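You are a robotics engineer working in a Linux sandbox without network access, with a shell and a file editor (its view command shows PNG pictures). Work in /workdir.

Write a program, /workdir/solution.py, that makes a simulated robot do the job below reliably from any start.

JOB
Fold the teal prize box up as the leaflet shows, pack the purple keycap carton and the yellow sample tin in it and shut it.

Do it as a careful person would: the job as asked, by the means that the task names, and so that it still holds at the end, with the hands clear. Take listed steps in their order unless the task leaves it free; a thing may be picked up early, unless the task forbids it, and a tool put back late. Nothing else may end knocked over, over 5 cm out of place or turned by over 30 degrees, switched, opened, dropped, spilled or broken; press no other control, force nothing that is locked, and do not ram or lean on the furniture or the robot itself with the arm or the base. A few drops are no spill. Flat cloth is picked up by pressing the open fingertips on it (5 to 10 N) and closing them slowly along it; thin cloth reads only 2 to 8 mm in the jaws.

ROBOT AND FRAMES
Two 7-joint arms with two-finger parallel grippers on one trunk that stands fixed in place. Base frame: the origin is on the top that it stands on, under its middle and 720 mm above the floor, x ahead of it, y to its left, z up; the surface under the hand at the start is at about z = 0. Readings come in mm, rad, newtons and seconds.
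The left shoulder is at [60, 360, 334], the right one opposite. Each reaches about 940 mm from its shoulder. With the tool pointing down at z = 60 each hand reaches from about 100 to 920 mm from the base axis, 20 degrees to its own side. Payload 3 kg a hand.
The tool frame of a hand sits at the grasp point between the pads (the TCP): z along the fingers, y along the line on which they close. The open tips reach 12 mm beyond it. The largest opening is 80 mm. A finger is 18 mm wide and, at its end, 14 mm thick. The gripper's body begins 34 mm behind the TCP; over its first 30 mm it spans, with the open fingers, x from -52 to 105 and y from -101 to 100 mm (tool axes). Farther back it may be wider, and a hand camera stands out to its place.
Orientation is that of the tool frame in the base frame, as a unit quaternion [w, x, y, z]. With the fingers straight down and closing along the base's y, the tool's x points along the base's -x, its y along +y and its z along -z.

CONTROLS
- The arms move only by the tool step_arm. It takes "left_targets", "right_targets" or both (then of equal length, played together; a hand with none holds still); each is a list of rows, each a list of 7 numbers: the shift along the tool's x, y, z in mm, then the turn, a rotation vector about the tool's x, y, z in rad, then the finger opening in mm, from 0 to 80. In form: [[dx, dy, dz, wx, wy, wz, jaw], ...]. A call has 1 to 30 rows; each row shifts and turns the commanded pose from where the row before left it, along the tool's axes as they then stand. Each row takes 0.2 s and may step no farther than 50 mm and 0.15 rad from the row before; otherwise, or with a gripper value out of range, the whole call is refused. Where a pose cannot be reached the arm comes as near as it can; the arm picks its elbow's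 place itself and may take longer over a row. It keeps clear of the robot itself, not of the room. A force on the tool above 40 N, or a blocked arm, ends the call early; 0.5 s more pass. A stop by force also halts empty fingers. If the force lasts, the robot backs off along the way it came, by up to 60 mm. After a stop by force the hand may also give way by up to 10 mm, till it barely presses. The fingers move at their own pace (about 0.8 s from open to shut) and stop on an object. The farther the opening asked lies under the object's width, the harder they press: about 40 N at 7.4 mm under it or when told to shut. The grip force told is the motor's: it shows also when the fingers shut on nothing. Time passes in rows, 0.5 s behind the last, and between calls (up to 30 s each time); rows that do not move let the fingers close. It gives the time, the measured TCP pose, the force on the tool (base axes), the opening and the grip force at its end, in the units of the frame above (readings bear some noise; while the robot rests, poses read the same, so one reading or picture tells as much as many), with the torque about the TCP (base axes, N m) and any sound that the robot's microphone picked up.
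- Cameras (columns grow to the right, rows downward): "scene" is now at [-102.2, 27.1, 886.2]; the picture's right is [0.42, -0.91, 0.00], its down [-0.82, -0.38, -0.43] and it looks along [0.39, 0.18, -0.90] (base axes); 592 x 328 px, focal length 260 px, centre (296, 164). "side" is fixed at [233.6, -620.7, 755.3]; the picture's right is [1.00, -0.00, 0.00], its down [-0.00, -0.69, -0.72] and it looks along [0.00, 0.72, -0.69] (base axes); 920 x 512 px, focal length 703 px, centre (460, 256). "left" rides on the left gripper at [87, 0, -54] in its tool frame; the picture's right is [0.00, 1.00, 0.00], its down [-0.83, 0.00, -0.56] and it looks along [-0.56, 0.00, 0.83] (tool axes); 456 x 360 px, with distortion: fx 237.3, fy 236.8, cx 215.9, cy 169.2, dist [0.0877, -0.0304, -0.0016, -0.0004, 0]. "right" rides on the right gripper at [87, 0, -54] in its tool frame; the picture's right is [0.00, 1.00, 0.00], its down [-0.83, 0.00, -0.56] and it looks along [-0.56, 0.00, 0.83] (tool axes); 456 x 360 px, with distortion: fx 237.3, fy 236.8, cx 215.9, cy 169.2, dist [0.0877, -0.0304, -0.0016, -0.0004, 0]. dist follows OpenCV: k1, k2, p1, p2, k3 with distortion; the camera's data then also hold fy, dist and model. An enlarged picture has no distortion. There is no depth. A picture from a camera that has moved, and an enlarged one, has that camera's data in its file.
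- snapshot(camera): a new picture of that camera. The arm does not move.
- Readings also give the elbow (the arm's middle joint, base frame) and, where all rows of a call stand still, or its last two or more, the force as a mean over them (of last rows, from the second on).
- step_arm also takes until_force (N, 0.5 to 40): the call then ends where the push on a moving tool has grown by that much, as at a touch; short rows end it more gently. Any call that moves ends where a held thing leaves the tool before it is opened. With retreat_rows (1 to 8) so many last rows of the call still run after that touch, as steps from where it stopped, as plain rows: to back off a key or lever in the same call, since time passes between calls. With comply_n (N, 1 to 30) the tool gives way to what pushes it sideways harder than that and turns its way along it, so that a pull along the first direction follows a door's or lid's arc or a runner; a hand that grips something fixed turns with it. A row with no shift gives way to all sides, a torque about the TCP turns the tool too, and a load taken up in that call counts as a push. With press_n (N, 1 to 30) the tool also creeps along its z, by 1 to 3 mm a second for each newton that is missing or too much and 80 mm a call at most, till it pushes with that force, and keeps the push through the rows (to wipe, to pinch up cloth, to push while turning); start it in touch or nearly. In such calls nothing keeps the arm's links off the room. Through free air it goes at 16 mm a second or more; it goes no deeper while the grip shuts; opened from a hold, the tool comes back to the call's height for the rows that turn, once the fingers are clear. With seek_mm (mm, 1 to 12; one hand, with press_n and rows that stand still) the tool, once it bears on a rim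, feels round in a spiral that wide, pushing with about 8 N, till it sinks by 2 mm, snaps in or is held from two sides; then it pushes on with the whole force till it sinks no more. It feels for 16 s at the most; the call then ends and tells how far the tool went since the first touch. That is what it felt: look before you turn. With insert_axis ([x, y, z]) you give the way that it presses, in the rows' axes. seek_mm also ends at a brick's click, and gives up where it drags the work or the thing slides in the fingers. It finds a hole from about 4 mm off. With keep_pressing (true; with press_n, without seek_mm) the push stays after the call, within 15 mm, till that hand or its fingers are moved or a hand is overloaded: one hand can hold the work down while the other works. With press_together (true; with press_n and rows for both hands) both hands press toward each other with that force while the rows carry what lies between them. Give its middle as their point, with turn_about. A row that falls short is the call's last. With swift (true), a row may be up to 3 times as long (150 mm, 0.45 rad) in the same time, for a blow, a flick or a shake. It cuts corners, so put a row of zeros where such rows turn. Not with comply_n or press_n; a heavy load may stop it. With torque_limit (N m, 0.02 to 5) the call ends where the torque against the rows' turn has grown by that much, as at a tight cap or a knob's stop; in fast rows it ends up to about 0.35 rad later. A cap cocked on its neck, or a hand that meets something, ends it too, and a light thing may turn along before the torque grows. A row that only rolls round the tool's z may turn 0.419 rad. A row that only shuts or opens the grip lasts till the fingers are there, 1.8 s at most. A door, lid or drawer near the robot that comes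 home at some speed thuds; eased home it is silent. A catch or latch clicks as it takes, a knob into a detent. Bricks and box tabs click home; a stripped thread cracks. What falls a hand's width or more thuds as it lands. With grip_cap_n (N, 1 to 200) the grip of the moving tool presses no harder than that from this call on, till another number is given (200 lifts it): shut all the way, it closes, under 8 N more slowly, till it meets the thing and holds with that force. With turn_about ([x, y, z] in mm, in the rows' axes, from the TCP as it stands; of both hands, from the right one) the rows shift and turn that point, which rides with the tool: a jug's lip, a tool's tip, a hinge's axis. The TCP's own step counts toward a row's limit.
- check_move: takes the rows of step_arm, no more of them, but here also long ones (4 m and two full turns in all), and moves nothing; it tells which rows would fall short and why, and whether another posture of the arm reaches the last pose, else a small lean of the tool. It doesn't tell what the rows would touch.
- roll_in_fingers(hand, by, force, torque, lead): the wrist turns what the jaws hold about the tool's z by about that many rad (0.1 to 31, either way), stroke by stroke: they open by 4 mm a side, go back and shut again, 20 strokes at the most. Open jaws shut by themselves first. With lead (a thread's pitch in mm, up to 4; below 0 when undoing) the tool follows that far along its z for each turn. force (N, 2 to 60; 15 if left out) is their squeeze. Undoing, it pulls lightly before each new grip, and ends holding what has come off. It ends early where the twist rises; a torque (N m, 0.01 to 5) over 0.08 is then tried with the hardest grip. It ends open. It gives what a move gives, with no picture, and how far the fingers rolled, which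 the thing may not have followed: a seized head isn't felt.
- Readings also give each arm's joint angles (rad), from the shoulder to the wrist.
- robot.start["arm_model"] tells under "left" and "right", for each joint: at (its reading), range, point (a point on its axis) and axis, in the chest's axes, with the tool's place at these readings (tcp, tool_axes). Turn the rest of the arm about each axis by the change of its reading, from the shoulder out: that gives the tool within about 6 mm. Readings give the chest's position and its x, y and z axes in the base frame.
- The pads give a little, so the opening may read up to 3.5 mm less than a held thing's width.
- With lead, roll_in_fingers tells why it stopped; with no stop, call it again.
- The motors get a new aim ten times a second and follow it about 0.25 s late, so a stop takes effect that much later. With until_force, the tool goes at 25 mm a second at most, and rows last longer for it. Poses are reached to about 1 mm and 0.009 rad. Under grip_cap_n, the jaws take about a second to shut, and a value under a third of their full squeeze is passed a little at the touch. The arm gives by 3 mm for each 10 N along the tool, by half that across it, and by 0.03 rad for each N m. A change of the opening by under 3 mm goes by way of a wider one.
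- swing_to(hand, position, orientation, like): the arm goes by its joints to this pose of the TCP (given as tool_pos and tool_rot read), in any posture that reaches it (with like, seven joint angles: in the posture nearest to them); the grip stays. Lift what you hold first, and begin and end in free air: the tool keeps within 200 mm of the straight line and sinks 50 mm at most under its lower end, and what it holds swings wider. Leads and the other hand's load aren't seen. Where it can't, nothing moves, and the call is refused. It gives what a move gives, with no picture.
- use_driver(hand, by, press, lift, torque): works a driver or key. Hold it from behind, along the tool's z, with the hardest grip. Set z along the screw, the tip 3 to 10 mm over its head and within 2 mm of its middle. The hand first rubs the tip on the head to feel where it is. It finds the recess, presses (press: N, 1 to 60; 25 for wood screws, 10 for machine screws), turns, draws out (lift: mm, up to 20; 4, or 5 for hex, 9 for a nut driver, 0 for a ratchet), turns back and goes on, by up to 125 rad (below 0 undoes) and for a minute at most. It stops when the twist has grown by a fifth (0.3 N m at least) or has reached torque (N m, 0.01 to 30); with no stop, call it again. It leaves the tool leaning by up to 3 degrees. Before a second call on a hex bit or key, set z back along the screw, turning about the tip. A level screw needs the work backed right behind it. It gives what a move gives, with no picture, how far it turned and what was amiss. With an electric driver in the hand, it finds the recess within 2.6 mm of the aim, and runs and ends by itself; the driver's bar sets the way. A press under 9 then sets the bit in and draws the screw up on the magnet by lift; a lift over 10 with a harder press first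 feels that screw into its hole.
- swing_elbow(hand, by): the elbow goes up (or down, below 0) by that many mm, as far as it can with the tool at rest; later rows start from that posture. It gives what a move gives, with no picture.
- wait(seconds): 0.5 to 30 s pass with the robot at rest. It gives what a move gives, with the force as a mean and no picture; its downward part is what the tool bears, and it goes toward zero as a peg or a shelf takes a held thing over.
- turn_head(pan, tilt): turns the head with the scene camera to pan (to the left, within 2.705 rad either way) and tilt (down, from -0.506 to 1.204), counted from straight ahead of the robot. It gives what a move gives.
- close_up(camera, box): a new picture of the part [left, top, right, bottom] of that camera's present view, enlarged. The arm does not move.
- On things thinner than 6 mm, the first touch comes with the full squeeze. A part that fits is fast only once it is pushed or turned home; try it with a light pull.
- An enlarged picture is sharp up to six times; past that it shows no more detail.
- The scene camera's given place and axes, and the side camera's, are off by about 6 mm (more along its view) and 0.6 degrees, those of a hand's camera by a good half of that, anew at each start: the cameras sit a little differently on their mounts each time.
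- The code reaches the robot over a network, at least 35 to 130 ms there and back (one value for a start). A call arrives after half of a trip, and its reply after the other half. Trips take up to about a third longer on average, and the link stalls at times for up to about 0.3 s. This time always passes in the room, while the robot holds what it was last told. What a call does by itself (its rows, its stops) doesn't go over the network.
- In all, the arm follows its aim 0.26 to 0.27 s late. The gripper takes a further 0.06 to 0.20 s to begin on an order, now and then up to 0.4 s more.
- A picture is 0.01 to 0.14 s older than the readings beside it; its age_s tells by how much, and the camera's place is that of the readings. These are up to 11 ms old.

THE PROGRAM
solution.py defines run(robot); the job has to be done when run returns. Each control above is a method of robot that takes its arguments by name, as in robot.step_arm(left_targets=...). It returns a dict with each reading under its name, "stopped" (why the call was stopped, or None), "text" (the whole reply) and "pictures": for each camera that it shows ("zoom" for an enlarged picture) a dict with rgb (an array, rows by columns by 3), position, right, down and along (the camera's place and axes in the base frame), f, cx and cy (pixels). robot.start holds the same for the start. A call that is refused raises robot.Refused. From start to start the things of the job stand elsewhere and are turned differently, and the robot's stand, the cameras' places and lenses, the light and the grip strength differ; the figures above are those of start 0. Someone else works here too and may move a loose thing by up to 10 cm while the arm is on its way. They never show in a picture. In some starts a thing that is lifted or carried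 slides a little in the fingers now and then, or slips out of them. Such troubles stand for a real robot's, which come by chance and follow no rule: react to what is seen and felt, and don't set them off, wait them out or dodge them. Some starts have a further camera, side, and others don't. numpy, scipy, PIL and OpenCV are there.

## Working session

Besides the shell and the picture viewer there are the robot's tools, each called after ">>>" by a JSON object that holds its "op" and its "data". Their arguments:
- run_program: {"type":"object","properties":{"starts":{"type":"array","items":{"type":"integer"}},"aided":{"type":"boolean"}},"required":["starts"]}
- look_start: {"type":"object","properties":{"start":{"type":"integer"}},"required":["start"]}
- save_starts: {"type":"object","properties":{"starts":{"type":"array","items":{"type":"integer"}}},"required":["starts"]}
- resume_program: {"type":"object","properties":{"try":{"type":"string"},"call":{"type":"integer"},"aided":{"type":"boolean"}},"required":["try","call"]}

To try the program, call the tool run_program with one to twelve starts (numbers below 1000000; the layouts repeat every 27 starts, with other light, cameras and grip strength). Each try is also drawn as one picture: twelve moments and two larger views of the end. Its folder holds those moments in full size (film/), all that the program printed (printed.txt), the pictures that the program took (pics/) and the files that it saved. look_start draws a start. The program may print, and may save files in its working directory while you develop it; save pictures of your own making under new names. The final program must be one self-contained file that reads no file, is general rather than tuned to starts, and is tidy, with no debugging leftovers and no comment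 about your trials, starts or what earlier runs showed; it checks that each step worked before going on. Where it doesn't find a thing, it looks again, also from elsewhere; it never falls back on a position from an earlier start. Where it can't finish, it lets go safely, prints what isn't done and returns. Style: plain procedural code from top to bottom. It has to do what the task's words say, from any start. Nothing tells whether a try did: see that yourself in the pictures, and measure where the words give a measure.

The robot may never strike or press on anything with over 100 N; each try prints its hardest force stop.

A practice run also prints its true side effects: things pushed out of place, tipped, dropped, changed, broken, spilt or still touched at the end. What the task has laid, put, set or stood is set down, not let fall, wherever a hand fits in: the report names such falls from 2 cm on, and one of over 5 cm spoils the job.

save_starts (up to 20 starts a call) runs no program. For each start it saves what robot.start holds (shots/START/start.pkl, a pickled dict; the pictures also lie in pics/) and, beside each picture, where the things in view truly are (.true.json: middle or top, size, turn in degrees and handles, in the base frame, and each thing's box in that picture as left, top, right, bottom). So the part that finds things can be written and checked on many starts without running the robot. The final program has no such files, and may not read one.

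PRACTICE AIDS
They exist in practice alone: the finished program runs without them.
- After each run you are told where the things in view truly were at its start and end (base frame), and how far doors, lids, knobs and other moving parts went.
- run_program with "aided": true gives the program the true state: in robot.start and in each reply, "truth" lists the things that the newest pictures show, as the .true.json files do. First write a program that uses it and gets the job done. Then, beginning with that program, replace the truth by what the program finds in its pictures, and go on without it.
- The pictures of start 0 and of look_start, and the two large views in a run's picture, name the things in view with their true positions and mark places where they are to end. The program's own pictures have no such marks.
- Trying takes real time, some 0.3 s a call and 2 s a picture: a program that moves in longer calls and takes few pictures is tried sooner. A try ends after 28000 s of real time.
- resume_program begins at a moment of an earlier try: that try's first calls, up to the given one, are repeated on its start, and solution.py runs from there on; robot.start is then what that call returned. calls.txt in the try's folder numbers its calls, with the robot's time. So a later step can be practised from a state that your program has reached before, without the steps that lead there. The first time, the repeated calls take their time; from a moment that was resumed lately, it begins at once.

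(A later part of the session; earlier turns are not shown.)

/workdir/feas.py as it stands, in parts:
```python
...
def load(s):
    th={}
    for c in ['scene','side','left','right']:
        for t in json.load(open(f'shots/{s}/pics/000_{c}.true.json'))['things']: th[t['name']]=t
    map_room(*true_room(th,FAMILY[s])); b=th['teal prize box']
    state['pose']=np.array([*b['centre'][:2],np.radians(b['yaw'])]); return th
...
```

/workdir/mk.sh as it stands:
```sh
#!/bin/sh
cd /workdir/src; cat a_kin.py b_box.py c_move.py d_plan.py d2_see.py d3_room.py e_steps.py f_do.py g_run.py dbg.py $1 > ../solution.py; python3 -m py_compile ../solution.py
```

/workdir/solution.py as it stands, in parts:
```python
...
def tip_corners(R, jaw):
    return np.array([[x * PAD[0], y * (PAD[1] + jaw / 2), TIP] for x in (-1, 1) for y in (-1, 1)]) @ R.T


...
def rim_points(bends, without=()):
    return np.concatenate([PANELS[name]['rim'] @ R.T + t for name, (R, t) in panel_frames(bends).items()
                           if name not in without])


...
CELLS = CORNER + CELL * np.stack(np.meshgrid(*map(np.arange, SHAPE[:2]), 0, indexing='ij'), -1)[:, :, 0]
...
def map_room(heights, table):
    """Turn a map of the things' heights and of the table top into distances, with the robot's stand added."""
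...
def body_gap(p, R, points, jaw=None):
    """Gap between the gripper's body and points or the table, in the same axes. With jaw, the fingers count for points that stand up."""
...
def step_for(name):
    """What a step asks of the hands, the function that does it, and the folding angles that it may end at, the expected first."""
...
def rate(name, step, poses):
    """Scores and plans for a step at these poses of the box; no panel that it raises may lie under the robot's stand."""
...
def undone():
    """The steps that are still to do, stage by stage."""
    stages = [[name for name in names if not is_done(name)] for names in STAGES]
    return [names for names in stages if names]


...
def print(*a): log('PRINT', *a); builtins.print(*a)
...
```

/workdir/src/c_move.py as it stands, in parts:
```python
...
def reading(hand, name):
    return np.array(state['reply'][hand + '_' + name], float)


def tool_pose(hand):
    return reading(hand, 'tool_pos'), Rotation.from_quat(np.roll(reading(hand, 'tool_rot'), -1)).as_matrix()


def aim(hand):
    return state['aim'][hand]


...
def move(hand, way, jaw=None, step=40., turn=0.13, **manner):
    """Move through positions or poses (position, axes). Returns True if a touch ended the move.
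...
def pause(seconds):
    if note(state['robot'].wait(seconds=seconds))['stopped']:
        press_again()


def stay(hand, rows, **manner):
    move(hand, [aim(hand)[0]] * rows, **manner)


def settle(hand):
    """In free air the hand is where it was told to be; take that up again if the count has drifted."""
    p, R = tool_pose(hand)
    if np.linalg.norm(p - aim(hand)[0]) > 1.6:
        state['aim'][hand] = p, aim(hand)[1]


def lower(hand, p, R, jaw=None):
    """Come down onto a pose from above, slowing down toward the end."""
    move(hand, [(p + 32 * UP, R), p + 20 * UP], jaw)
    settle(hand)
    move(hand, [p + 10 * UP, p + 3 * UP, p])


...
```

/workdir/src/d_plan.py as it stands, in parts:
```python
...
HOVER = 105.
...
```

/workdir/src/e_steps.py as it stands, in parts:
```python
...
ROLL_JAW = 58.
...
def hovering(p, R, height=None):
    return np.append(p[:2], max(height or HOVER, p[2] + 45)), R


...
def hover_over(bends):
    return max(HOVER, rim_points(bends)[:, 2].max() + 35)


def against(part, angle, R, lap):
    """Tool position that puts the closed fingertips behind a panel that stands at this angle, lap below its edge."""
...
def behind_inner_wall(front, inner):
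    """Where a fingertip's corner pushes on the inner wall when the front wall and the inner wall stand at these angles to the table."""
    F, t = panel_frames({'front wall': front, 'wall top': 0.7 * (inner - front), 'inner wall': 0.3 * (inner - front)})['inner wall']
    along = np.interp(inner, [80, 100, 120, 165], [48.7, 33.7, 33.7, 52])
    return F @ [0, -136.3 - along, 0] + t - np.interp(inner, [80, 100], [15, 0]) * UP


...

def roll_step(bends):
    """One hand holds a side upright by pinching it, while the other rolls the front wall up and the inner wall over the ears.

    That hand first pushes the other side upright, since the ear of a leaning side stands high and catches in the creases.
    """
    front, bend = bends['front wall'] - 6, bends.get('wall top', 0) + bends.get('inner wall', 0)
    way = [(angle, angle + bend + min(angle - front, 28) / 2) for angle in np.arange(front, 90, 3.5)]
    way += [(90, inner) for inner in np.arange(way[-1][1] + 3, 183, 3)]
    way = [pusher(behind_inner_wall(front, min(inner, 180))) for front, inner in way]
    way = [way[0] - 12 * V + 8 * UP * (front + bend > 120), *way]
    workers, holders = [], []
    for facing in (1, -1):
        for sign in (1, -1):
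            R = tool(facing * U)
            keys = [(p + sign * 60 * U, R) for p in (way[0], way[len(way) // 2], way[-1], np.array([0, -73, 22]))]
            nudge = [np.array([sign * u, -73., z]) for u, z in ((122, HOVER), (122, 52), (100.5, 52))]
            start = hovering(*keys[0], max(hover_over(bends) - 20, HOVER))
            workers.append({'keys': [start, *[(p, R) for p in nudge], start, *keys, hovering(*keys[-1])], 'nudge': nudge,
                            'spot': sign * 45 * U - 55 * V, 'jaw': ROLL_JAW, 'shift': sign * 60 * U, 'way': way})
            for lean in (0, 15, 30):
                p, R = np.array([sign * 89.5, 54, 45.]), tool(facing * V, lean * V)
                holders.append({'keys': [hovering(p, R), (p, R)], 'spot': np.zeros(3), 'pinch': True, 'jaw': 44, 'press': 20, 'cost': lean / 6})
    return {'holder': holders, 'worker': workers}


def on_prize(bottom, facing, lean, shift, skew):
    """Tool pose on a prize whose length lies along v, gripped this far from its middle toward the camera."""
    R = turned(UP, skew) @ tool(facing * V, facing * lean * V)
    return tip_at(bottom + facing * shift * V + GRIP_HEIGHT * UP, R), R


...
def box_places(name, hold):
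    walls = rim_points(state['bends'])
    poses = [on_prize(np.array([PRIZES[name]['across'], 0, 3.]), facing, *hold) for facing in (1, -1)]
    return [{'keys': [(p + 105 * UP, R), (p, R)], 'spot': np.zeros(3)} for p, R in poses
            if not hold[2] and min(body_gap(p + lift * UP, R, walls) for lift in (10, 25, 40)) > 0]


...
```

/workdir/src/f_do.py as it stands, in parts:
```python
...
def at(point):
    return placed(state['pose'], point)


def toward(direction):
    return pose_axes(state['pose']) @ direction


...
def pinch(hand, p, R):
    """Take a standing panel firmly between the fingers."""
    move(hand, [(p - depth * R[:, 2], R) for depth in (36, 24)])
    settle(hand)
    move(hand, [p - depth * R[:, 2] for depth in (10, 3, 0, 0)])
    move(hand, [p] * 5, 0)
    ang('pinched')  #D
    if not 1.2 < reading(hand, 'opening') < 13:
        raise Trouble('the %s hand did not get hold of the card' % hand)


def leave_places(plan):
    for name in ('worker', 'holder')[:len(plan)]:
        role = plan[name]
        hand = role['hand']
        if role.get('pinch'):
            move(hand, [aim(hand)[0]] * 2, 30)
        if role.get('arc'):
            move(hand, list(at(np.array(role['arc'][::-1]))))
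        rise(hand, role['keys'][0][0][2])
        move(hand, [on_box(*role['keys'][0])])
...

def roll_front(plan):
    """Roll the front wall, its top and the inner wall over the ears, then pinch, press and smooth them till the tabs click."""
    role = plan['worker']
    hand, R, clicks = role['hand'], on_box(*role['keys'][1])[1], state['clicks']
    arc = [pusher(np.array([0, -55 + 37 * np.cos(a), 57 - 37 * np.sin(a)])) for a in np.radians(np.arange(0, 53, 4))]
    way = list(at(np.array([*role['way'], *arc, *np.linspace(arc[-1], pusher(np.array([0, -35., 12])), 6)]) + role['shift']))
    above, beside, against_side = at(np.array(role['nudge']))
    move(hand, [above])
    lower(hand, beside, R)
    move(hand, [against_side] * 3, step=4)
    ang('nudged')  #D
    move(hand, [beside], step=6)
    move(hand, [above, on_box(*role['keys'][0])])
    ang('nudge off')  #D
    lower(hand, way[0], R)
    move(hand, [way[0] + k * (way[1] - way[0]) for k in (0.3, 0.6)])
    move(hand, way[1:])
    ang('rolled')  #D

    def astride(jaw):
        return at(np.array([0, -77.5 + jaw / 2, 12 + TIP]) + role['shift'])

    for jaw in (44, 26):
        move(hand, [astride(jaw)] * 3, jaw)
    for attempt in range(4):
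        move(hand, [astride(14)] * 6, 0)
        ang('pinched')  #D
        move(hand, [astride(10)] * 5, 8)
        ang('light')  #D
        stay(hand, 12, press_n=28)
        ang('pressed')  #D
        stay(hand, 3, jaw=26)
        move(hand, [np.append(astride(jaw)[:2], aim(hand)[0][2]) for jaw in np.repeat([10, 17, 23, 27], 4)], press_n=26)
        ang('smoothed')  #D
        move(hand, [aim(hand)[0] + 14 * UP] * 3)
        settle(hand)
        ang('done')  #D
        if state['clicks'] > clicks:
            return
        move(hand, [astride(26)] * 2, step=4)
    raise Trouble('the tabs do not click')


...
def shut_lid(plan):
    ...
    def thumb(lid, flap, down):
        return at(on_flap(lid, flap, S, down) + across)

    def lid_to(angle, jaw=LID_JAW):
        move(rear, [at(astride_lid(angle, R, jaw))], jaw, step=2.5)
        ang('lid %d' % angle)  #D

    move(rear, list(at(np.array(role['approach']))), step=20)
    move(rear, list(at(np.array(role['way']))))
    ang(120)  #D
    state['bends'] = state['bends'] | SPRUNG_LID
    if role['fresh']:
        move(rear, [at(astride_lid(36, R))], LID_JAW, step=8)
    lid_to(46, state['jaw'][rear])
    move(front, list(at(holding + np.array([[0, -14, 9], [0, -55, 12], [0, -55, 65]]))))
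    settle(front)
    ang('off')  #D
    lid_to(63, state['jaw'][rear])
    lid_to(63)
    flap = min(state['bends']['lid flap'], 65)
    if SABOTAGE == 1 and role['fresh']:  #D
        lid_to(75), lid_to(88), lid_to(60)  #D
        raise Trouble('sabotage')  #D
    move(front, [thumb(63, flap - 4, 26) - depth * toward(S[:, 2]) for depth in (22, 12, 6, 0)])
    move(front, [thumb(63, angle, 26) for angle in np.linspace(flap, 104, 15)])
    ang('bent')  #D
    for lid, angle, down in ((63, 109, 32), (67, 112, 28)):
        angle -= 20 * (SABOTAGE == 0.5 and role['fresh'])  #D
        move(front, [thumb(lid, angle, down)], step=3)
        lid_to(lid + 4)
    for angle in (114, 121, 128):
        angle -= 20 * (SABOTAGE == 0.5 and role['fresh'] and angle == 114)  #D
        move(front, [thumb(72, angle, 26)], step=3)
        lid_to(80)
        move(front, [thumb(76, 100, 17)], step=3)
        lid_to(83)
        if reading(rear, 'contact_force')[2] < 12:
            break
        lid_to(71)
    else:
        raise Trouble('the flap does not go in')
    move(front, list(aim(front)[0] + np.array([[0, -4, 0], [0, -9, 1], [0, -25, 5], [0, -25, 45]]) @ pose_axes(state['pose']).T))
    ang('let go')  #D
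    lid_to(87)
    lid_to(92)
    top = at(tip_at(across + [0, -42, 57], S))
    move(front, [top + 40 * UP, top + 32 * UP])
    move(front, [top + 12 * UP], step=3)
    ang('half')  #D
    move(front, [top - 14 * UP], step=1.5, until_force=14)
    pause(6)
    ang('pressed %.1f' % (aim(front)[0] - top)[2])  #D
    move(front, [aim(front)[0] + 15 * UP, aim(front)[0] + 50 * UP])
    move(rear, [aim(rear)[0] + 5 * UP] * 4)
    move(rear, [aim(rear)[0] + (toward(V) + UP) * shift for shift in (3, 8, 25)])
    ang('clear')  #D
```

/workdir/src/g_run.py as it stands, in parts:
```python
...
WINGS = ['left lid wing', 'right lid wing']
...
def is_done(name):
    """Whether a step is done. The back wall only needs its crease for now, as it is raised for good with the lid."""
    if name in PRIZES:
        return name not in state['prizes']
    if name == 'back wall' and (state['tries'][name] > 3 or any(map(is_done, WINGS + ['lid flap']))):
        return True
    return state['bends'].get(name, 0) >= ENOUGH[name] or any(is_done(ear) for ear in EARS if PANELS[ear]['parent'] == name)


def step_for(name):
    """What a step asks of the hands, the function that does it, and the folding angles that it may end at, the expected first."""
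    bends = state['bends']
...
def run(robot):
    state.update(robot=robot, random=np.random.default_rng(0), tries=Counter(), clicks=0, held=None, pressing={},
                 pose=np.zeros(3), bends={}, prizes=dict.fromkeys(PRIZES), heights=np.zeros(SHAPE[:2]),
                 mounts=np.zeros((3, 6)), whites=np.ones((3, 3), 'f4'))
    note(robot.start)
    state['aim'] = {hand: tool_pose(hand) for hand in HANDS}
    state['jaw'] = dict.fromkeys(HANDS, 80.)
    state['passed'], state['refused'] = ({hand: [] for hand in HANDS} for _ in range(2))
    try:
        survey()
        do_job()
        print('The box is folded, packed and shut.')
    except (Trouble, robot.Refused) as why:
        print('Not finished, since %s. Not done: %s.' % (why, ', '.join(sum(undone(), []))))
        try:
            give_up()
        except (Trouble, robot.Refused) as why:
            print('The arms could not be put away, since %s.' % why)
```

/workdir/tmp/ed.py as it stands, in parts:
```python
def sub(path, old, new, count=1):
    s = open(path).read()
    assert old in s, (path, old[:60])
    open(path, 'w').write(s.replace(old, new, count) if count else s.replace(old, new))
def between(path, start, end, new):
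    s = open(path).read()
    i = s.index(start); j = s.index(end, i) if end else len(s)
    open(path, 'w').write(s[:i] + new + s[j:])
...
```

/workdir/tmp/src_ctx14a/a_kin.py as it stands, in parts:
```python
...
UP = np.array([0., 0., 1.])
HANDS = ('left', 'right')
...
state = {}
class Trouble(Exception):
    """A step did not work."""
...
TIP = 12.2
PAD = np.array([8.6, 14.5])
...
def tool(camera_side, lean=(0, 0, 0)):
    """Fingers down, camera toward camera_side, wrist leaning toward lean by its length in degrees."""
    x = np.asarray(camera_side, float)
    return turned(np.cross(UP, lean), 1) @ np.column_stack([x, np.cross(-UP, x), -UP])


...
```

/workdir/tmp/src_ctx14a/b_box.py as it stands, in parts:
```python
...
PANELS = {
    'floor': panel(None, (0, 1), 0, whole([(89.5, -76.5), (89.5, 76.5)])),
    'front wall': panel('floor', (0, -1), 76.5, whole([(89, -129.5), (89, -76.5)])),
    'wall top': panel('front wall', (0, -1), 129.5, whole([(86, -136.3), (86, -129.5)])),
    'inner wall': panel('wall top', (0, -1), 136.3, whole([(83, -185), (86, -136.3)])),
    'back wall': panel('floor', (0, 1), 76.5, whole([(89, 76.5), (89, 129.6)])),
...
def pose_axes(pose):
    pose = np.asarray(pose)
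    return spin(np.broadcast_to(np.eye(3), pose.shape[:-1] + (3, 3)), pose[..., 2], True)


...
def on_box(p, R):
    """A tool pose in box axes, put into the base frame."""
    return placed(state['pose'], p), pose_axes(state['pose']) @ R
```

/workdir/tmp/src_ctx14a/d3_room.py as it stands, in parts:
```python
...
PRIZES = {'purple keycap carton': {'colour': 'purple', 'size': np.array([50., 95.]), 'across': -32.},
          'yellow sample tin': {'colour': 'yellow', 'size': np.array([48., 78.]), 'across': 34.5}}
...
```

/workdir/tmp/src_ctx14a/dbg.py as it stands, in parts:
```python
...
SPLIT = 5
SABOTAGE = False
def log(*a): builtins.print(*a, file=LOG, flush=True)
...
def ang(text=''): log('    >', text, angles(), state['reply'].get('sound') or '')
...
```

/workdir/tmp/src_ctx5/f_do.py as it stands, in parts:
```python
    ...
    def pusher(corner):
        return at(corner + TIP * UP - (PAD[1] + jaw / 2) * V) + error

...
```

```bash
cd /workdir; cp -r src tmp/src_ctx15a; cat > tmp/e1.py <<'E'
from ed import *

# ---- inner wall: a wall that was rolled before is hooked up with the outer finger
between(e, "def roll_step(bends):", "def on_prize(", '''def astride_front(angle, lean, jaw, facing):
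    """Tool pose with one open finger behind the front wall, which stands at this angle, and the other over the inner wall."""
    R = tool(facing * U, -lean * V)
    return against(PANELS['front wall'], angle, R, 10) + (PAD[1] + jaw / 2) * np.cross(U, R[:, 2]), R


def is_creased(bends):
    return bends.get('wall top', 0) + bends.get('inner wall', 0) > 80


def roll_step(bends):
    """One hand holds a side upright by pinching it, while the other rolls the front wall up and the inner wall over the ears.

    That hand first pushes the other side upright, since the ear of a leaning side stands high and catches in the creases.
    An inner wall that has been folded before is too limp to raise the front wall by, so that is then pushed itself.
    """
    front, bend = bends['front wall'] - 6, bends.get('wall top', 0) + bends.get('inner wall', 0)
    workers, holders = [], []
    for facing in (1, -1):
        R = tool(facing * U)
        if is_creased(bends):
            way = [astride_front(angle, 30, 80, facing) for angle in np.linspace(max(front, 20), 90, 20)]
        else:
            way = [(angle, angle + bend + min(angle - front, 28) / 2) for angle in np.arange(front, 90, 3.5)]
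            way += [(90, inner) for inner in np.arange(way[-1][1] + 3, 183, 3)]
            way = [(pusher(behind_inner_wall(angle, min(inner, 180))), R) for angle, inner in way]
        way.insert(0, (way[0][0] - 12 * V, way[0][1]))
        for sign in (1, -1):
            keys = [(p + sign * 60 * U, S) for p, S in (way[0], way[len(way) // 2], way[-1], (np.array([0, -73, 22]), R))]
            nudge = [np.array([sign * u, -73., z]) for u, z in ((122, HOVER), (122, 52), (100.5, 52))]
            start = hovering(*keys[0], max(hover_over(bends) - 20, HOVER))
            workers.append({'keys': [start, *[(p, R) for p in nudge], start, *keys, hovering(*keys[-1])], 'nudge': nudge,
                            'spot': sign * 45 * U - 55 * V, 'jaw': 80 if is_creased(bends) else ROLL_JAW,
                            'shift': sign * 60 * U, 'way': way, 'facing': facing})
            for lean in (0, 15, 30):
                p, S = np.array([sign * 89.5, 54, 45.]), tool(facing * V, lean * V)
                holders.append({'keys': [hovering(p, S), (p, S)], 'spot': np.zeros(3), 'pinch': True, 'jaw': 44, 'press': 20, 'cost': lean / 6})
    return {'holder': holders, 'worker': workers}


''')

between(f, "def roll_front(plan):", "    for jaw in (44, 26):", '''def roll_front(plan):
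    """Roll the front wall, its top and the inner wall over the ears, then pinch, press and smooth them till the tabs click."""
    role = plan['worker']
    hand, R, clicks = role['hand'], on_box(*role['keys'][1])[1], state['clicks']

    def shifted(p, S=role['keys'][1][1]):
        return on_box(p + role['shift'], S)

    def astride(jaw):
        return at(np.array([0, -77.5 + jaw / 2, 12 + TIP]) + role['shift'])

    above, beside, against_side = at(np.array(role['nudge']))
    move(hand, [(above, R)])
    lower(hand, beside, R)
    move(hand, [against_side] * 3, step=4)
    ang('nudged')  #D
    move(hand, [beside], step=6)
    move(hand, [above, on_box(*role['keys'][0])])
    ang('nudge off')  #D
    way = [shifted(*pose) for pose in role['way']]
    lower(hand, *way[0])
    move(hand, [way[0][0] + k * (way[1][0] - way[0][0]) for k in (0.3, 0.6)])
    if is_creased(state['bends']):
        ang('behind')  #D
        move(hand, way[1:])
        ang('hooked')  #D
        for jaw in (58, 36):
            move(hand, [shifted(*astride_front(90, 30, jaw, role['facing']))] * 2)
            stay(hand, 2, jaw=jaw)
        ang('narrowed')  #D
        move(hand, [shifted(*astride_front(90, lean, 36, role['facing'])) for lean in range(25, -1, -5)] + [astride(36)], step=4)
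    else:
        arc = [pusher(np.array([0, -55 + 37 * np.cos(a), 57 - 37 * np.sin(a)])) for a in np.radians(np.arange(0, 53, 4))]
        move(hand, way[1:] + [shifted(p) for p in (*arc, *np.linspace(arc[-1], pusher(np.array([0, -35., 12])), 6))])
    ang('rolled')  #D
    if 'rolled' in SABOTAGE and state['tries']['inner wall'] == 1:  #D
        raise Trouble('sabotage')  #D
''')
sub(f, '''        ang('pinched')  #D
        move(hand, [astride(10)] * 5, 8)
        ang('light')  #D
        stay(hand, 12, press_n=28)
        ang('pressed')  #D
        stay(hand, 3, jaw=26)
        move(hand, [np.append(astride(jaw)[:2], aim(hand)[0][2]) for jaw in np.repeat([10, 17, 23, 27], 4)], press_n=26)
        ang('smoothed')  #D
        move(hand, [aim(hand)[0] + 14 * UP] * 3)
''', '''        ang('pinched')  #D
        if 'pinched' in SABOTAGE and state['tries']['inner wall'] == 1:  #D
            pause(5)  #D
            raise Trouble('sabotage')  #D
        move(hand, [astride(10)] * 5, 8)
        ang('light')  #D
        with suppress(Trouble):
            stay(hand, 12, press_n=28)
            ang('pressed')  #D
            stay(hand, 3, jaw=26)
            move(hand, [np.append(astride(jaw)[:2], aim(hand)[0][2]) for jaw in np.repeat([10, 17, 23, 27], 4)], press_n=26)
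        ang('smoothed')  #D
        move(hand, [aim(hand)[0] + 14 * UP] * 3, 26)
''')
sub(g, '''    if name == 'back wall' and (state['tries'][name] > 3 or any(map(is_done, WINGS + ['lid flap']))):
        return True
''', '''    if name == 'back wall' and (state['tries'][name] > 3 or any(map(is_done, WINGS + ['lid flap']))):
        return True
    if name == 'front wall' and is_creased(state['bends']):
        return True
    if name == 'lid' and not state['lid home']:
        return False
''')
sub(g, "    state['jaw'] = dict.fromkeys(HANDS, 80.)\n", "    state['jaw'], state['lid home'] = dict.fromkeys(HANDS, 80.), False\n")

# ---- prizes a little behind the middle, clear of the flap
sub(e, "np.array([PRIZES[name]['across'], 0, 3.])", "np.array([PRIZES[name]['across'], 4, 3.])")

# ---- lid
between(f, "    move(front, list(at(holding + np.array([[0, -14, 9]", "    lid_to(87)", '''    move(front, list(at(holding + np.array([[0, -14, 9], [0, -55, 12], [0, -55, 65]]))))
    settle(front)
    ang('off')  #D
    lid_to(63, state['jaw'][rear])
    flap = min(state['bends']['lid flap'], 65)
    if 'lid' in SABOTAGE and role['fresh']:  #D
        lid_to(75), lid_to(88), lid_to(60)  #D
        raise Trouble('sabotage')  #D
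    for more in (0, 6, 10):
        more -= 20 * ('flap' in SABOTAGE and role['fresh'] and more == 0)  #D
        lid_to(63)
        move(front, [thumb(63, flap - 4, 26) - depth * toward(S[:, 2]) for depth in (22, 12, 6, 0)])
        move(front, [thumb(63, angle, 26) for angle in np.linspace(flap, 104 + more, 15)])
        ang('bent')  #D
        for lid, angle, down, then in ((63, 109 + more, 32, 67), (67, 112 + more, 28, 71), (72, 114 + more, 26, 80), (76, 100, 17, 83)):
            move(front, [thumb(lid, angle, down)], step=3)
            lid_to(then)
        caught = reading(rear, 'contact_force')[2] > 12
        move(front, list(aim(front)[0] + np.array([[0, -4, 0], [0, -9, 1], [0, -25, 5], [0, -25, 45]]) @ pose_axes(state['pose']).T))
        ang('let go')  #D
        if not caught:
            break
        move(front, [at(holding + [0, -55, 65])])
    else:
        lid_to(63)
        raise Trouble('the flap does not go in')
''')
sub(f, '''    ang('pressed %.1f' % (aim(front)[0] - top)[2])  #D
''', '''    state['lid home'] = tool_pose(front)[0][2] < top[2] - 3
    ang('pressed %.1f' % (tool_pose(front)[0] - top)[2])  #D
''')
sub(dbg, "SABOTAGE = False", "SABOTAGE = ()")
E
PYTHONPATH=tmp python3 tmp/e1.py; cat > src/x_mix.py <<'E'
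_run = run
def run(robot):
    global SABOTAGE
    SABOTAGE = [('flap', 'rolled'), ('flap', 'pinched'), ('flap',), ('pinched',)][int(robot.start['right_tool_pos'][0] * 10) % 4]
    log('SABOTAGE', SABOTAGE)
    _run(robot)
E
./mk.sh x_mix.py; sed -n '/^def shut_lid/,$p' src/f_do.py; grep -n "front wall\|inner wall" src/d2_see.py src/d3_room.py; for r in runs/08[1-4]_*; do grep -B1 -E "> pressed -?[0-9]" $r/log.txt | head -1 | cut -c1-90; done
```

```text
def shut_lid(plan):
    """Push the lid over from behind, back the box up, steer the flap in from the front, and press the lid home."""
    role, rear, front = plan['worker'], plan['worker']['hand'], plan['holder']['hand']
    R, (holding, S) = role['keys'][-1][1], plan['holder']['keys'][1]
    across = holding[0] * U

    def thumb(lid, flap, down):
        return at(on_flap(lid, flap, S, down) + across)

    def lid_to(angle, jaw=LID_JAW):
        move(rear, [at(astride_lid(angle, R, jaw))], jaw, step=2.5)
        ang('lid %d' % angle)  #D

    move(rear, list(at(np.array(role['approach']))), step=20)
    move(rear, list(at(np.array(role['way']))))
    ang(120)  #D
    state['bends'] = state['bends'] | SPRUNG_LID
    if role['fresh']:
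        move(rear, [at(astride_lid(36, R))], LID_JAW, step=8)
    lid_to(46, state['jaw'][rear])
    move(front, list(at(holding + np.array([[0, -14, 9], [0, -55, 12], [0, -55, 65]]))))
    settle(front)
    ang('off')  #D
    lid_to(63, state['jaw'][rear])
    flap = min(state['bends']['lid flap'], 65)
    if 'lid' in SABOTAGE and role['fresh']:  #D
        lid_to(75), lid_to(88), lid_to(60)  #D
        raise Trouble('sabotage')  #D
    for more in (0, 6, 10):
        more -= 20 * ('flap' in SABOTAGE and role['fresh'] and more == 0)  #D
        lid_to(63)
        move(front, [thumb(63, flap - 4, 26) - depth * toward(S[:, 2]) for depth in (22, 12, 6, 0)])
        move(front, [thumb(63, angle, 26) for angle in np.linspace(flap, 104 + more, 15)])
        ang('bent')  #D
        for lid, angle, down, then in ((63, 109 + more, 32, 67), (67, 112 + more, 28, 71), (72, 114 + more, 26, 80), (76, 100, 17, 83)):
            move(front, [thumb(lid, angle, down)], step=3)
            lid_to(then)
        caught = reading(rear, 'contact_force')[2] > 12
        move(front, list(aim(front)[0] + np.array([[0, -4, 0], [0, -9, 1], [0, -25, 5], [0, -25, 45]]) @ pose_axes(state['pose']).T))
        ang('let go')  #D
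        if not caught:
            break
        move(front, [at(holding + [0, -55, 65])])
    else:
        lid_to(63)
        raise Trouble('the flap does not go in')
    lid_to(87)
    lid_to(92)
    top = at(tip_at(across + [0, -42, 57], S))
    move(front, [top + 40 * UP, top + 32 * UP])
    move(front, [top + 12 * UP], step=3)
    ang('half')  #D
    move(front, [top - 14 * UP], step=1.5, until_force=14)
    pause(6)
    state['lid home'] = tool_pose(front)[0][2] < top[2] - 3
    ang('pressed %.1f' % (tool_pose(front)[0] - top)[2])  #D
    move(front, [aim(front)[0] + 15 * UP, aim(front)[0] + 50 * UP])
    move(rear, [aim(rear)[0] + 5 * UP] * 4)
    move(rear, [aim(rear)[0] + (toward(V) + UP) * shift for shift in (3, 8, 25)])
    ang('clear')  #D
  t1335 l [-23.5 -50.1  65.1] e [0. 0. 0.] F [-0.4  0.1 -0.2] j 55.7 STOP row 15 (left han
  t1424 l [ -0.1 -49.3  65.2] e [0. 0. 0.] F [ 0.1 -0.3  2.4] j 55.1 STOP row 16 (left han
  t1209 l [  0.3 -49.3  64.9] e [0. 0. 0.] F [-0.1  0.2  2.4] j 56.0 STOP row 18 (left han
  t1584 l [-23.7 -49.8  65. ] e [0. 0. 0.] F [-0.1 -0.6  0.9] j 55.8 STOP row 18 (left han
  t1497 r [ -0.3 -49.   65.2] e [0. 0. 0.] F [-0.2 -0.9  0. ] j 55.2 STOP row 16 (right ha
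  t1515 r [ -0.5 -49.2  64.6] e [-0.5 -0.   6.7] F [-0.7 -5.3 12.4] j 56.4  
  t1430 r [  1.3 -48.6  65. ] e [0. 0. 0.] F [0.6 0.  1.7] j 55.6 STOP row 17 (right hand)
  t1451 l [ -0.6 -47.3  65.1] e [0. 0. 0.] F [0.1 0.7 1.6] j 56.0 STOP row 18 (left hand):
  t1416 l [  0.3 -48.9  65.2] e [0. 0. 0.] F [-0.6 -0.3  2.2] j 55.4 STOP row 17 (left han
  t1699 l [-24.  -48.7  65.2] e [0. 0. 0.] F [ 0.2 -1.1  2.3] j 55.6 STOP row 18 (left han
  t1514 r [-22.4 -49.1  65.2] e [0. 0. 0.] F [-0.7 -0.6  1.2] j 55.9 STOP row 17 (right ha
  t1464 r [ -0.2 -50.3  71.1] e [0. 0. 0.] F [-0.4  0.5  5.1] j 55.4 STOP row 14 (right ha
  t1255 r [ -0.  -49.4  65. ] e [0. 0. 0.] F [0.7 0.6 1.6] j 56.0 STOP row 17 (right hand)
  t1444 r [ -3.1 -50.4  65. ] e [0. 0. 0.] F [-0.5 -0.2  1.2] j 55.5 STOP row 17 (right ha
  t1355 r [ -0.2 -46.4  65.4] e [0. 0. 0.] F [-0.2 -0.3  1.8] j 55.5 STOP row 17 (right ha
  t1643 r [ -0.4 -49.   65.1] e [0. 0. 0.] F [ 0.3 -1.6  1.3] j 54.9 STOP row 18 (right ha
  t1401 r [-22.4 -46.9  65.1] e [0. 0. 0.] F [ 0.7 -0.5  2.8] j 55.4 STOP row 16 (right ha
  t1138 r [ 22.2 -47.   65.1] e [0. 0. 0.] F [0.6 0.4 1.6] j 55.7 STOP row 18 (right hand)
  t1493 l [-21.5 -49.8  80.6] e [0. 0. 0.] F [-0.4 -0.1  2.1] j 55.1 STOP row 6 (left hand
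  t1585 r [ 21.  -49.1  64.7] e [-1.   0.   6.8] F [-0.  -3.8 10.1] j 55.6  
  t1544 r [ 21.4 -46.1  65.8] e [0. 0. 0.] F [-1.  -0.3  0.7] j 55.2 STOP row 17 (right ha
```

```bash
cd /workdir; grep -n "def update_map" -A16 src/d3_room.py; cat > tmp/t_cre.py <<'E'
import sys,os,pickle,time; sys.path.insert(0,'/workdir'); os.chdir('/tmp')
import solution as S, numpy as np
from solution import *
d=pickle.load(open('/workdir/runs/084_start53/look028.pkl','rb'))
state.update(pose=d['pose'],bends=d['bends'],heights=d['heights'].astype(float),prizes={},held=None,refused={'left':[],'right':[]},random=np.random.default_rng(0),tries=Counter())
state['lid home']=False
tab=(CELLS[...,0]>-80)&(CELLS[...,0]<760)&(np.abs(CELLS[...,1])<800)
map_room(state['heights'],tab)
for FW,WT,IW in ((50,58,47),(18,58,52),(10,66,54),(20,0,0)):
    state['bends']=dict(d['bends'],**{'front wall':FW,'wall top':WT,'inner wall':IW})
    step=S.step_for('inner wall'); w=step['worker'][0]
    for k in (0,1,len(w['way'])//2,-1):
        p,R=w['way'][k]; c=p+tip_corners(R,w['jaw'])
        builtins.print(FW,k,p,'tips v',c[:2,1],'z',c[:2,2],'body gap %.0f'%body_gap(p+w['shift'],R,rim_points(state['bends']) if k<2 else np.zeros((1,3))))
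    for pose in (d['pose'],np.array([278.9,61.8,1.567]),np.array([300,38,.87])):
        builtins.print('   score',S.rate('inner wall',step,pose[None])[0][0])
    builtins.print(S.undone()[0])
for l in (30,15,0): builtins.print(astride_front(90,l,36,1)[0], astride_front(90,l,36,-1)[0])
E
python3 tmp/t_cre.py
```

```text
86:def update_map(with_prizes=True):
87-    heights = state['heights'].copy()
88-    if with_prizes:
89-        heights[cells_within(state['board'], (166, 166))] = 8
90-        for name, pose in state['prizes'].items():
91-            heights[cells_within(pose, PRIZES[name]['size'] + 8)] = 25
92-    map_room(heights, state['table top'])
93-
94-
95-# ---------------------------------------------------------------- looking
96-
97-TOUR = np.array([[0.1, -0.8, 0., 2.45, 0., 1.5, -1.47], [0.45, -0.2, 0., 2., 0., 1.35, -2.75], [-0.8, -0.23, 0., 2., 0., 1.35, -3.3]])
98-
99-
100-def picture(camera):
101-    return view_of(camera, state['robot'].snapshot(camera=camera))
102-
50 0 [  0.  -94.1  59.1] tips v [ -40.8 -135.2] z [75.8 21.3] body gap 36
50 1 [  0.  -82.1  59.1] tips v [ -28.8 -123.2] z [75.8 21.3] body gap 30
50 10 [  0.  -67.   70.7] tips v [ -13.7 -108.1] z [87.4 32.9] body gap 50
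50 -1 [  0.  -49.5  75.1] tips v [  3.8 -90.6] z [91.8 37.2] body gap 27
   score 17.723345928985633
   score 16.996259126704995
   score 19.001639556884765
['inner wall']
18 0 [   0.  -105.3   40.1] tips v [ -52.  -146.4] z [56.8  2.3] body gap 18
18 1 [  0.  -93.3  40.1] tips v [ -40.  -134.4] z [56.8  2.3] body gap 12
18 10 [  0.  -75.9  64.9] tips v [ -22.6 -117. ] z [81.6 27.1] body gap 44
18 -1 [  0.  -49.5  75.1] tips v [  3.8 -90.6] z [91.8 37.2] body gap 20
   score 18.178802032817767
   score 17.048779693405105
   score -50.0
['inner wall']
10 0 [   0.  -105.3   40.1] tips v [ -52.  -146.4] z [56.8  2.3] body gap 19
10 1 [  0.  -93.3  40.1] tips v [ -40.  -134.4] z [56.8  2.3] body gap 19
10 10 [  0.  -75.9  64.9] tips v [ -22.6 -117. ] z [81.6 27.1] body gap 44
10 -1 [  0.  -49.5  75.1] tips v [  3.8 -90.6] z [91.8 37.2] body gap 27
   score 18.178802032817767
   score 17.048779693405105
   score -50.0
['inner wall']
20 0 [   0.  -237.6   23.5] tips v [-194.1 -281.1] z [11.3 11.3] body gap 19
20 1 [   0.  -225.6   23.5] tips v [-182.1 -269.1] z [11.3 11.3] body gap 19
20 25 [   0.  -107.9  105.4] tips v [ -64.4 -151.4] z [93.2 93.2] body gap 139
20 -1 [  0.  -61.9  71.3] tips v [ -18.4 -105.4] z [59.1 59.1] body gap 50
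   score 13.58949738151562
   score -99.0
   score -99.0
['inner wall']
[  0.  -68.5  64.1] [  0.  -68.5  64.1]
[  0.  -63.8  60.9] [  0.  -63.8  60.9]
[  0.  -60.   56.7] [  0.  -60.   56.7]
```

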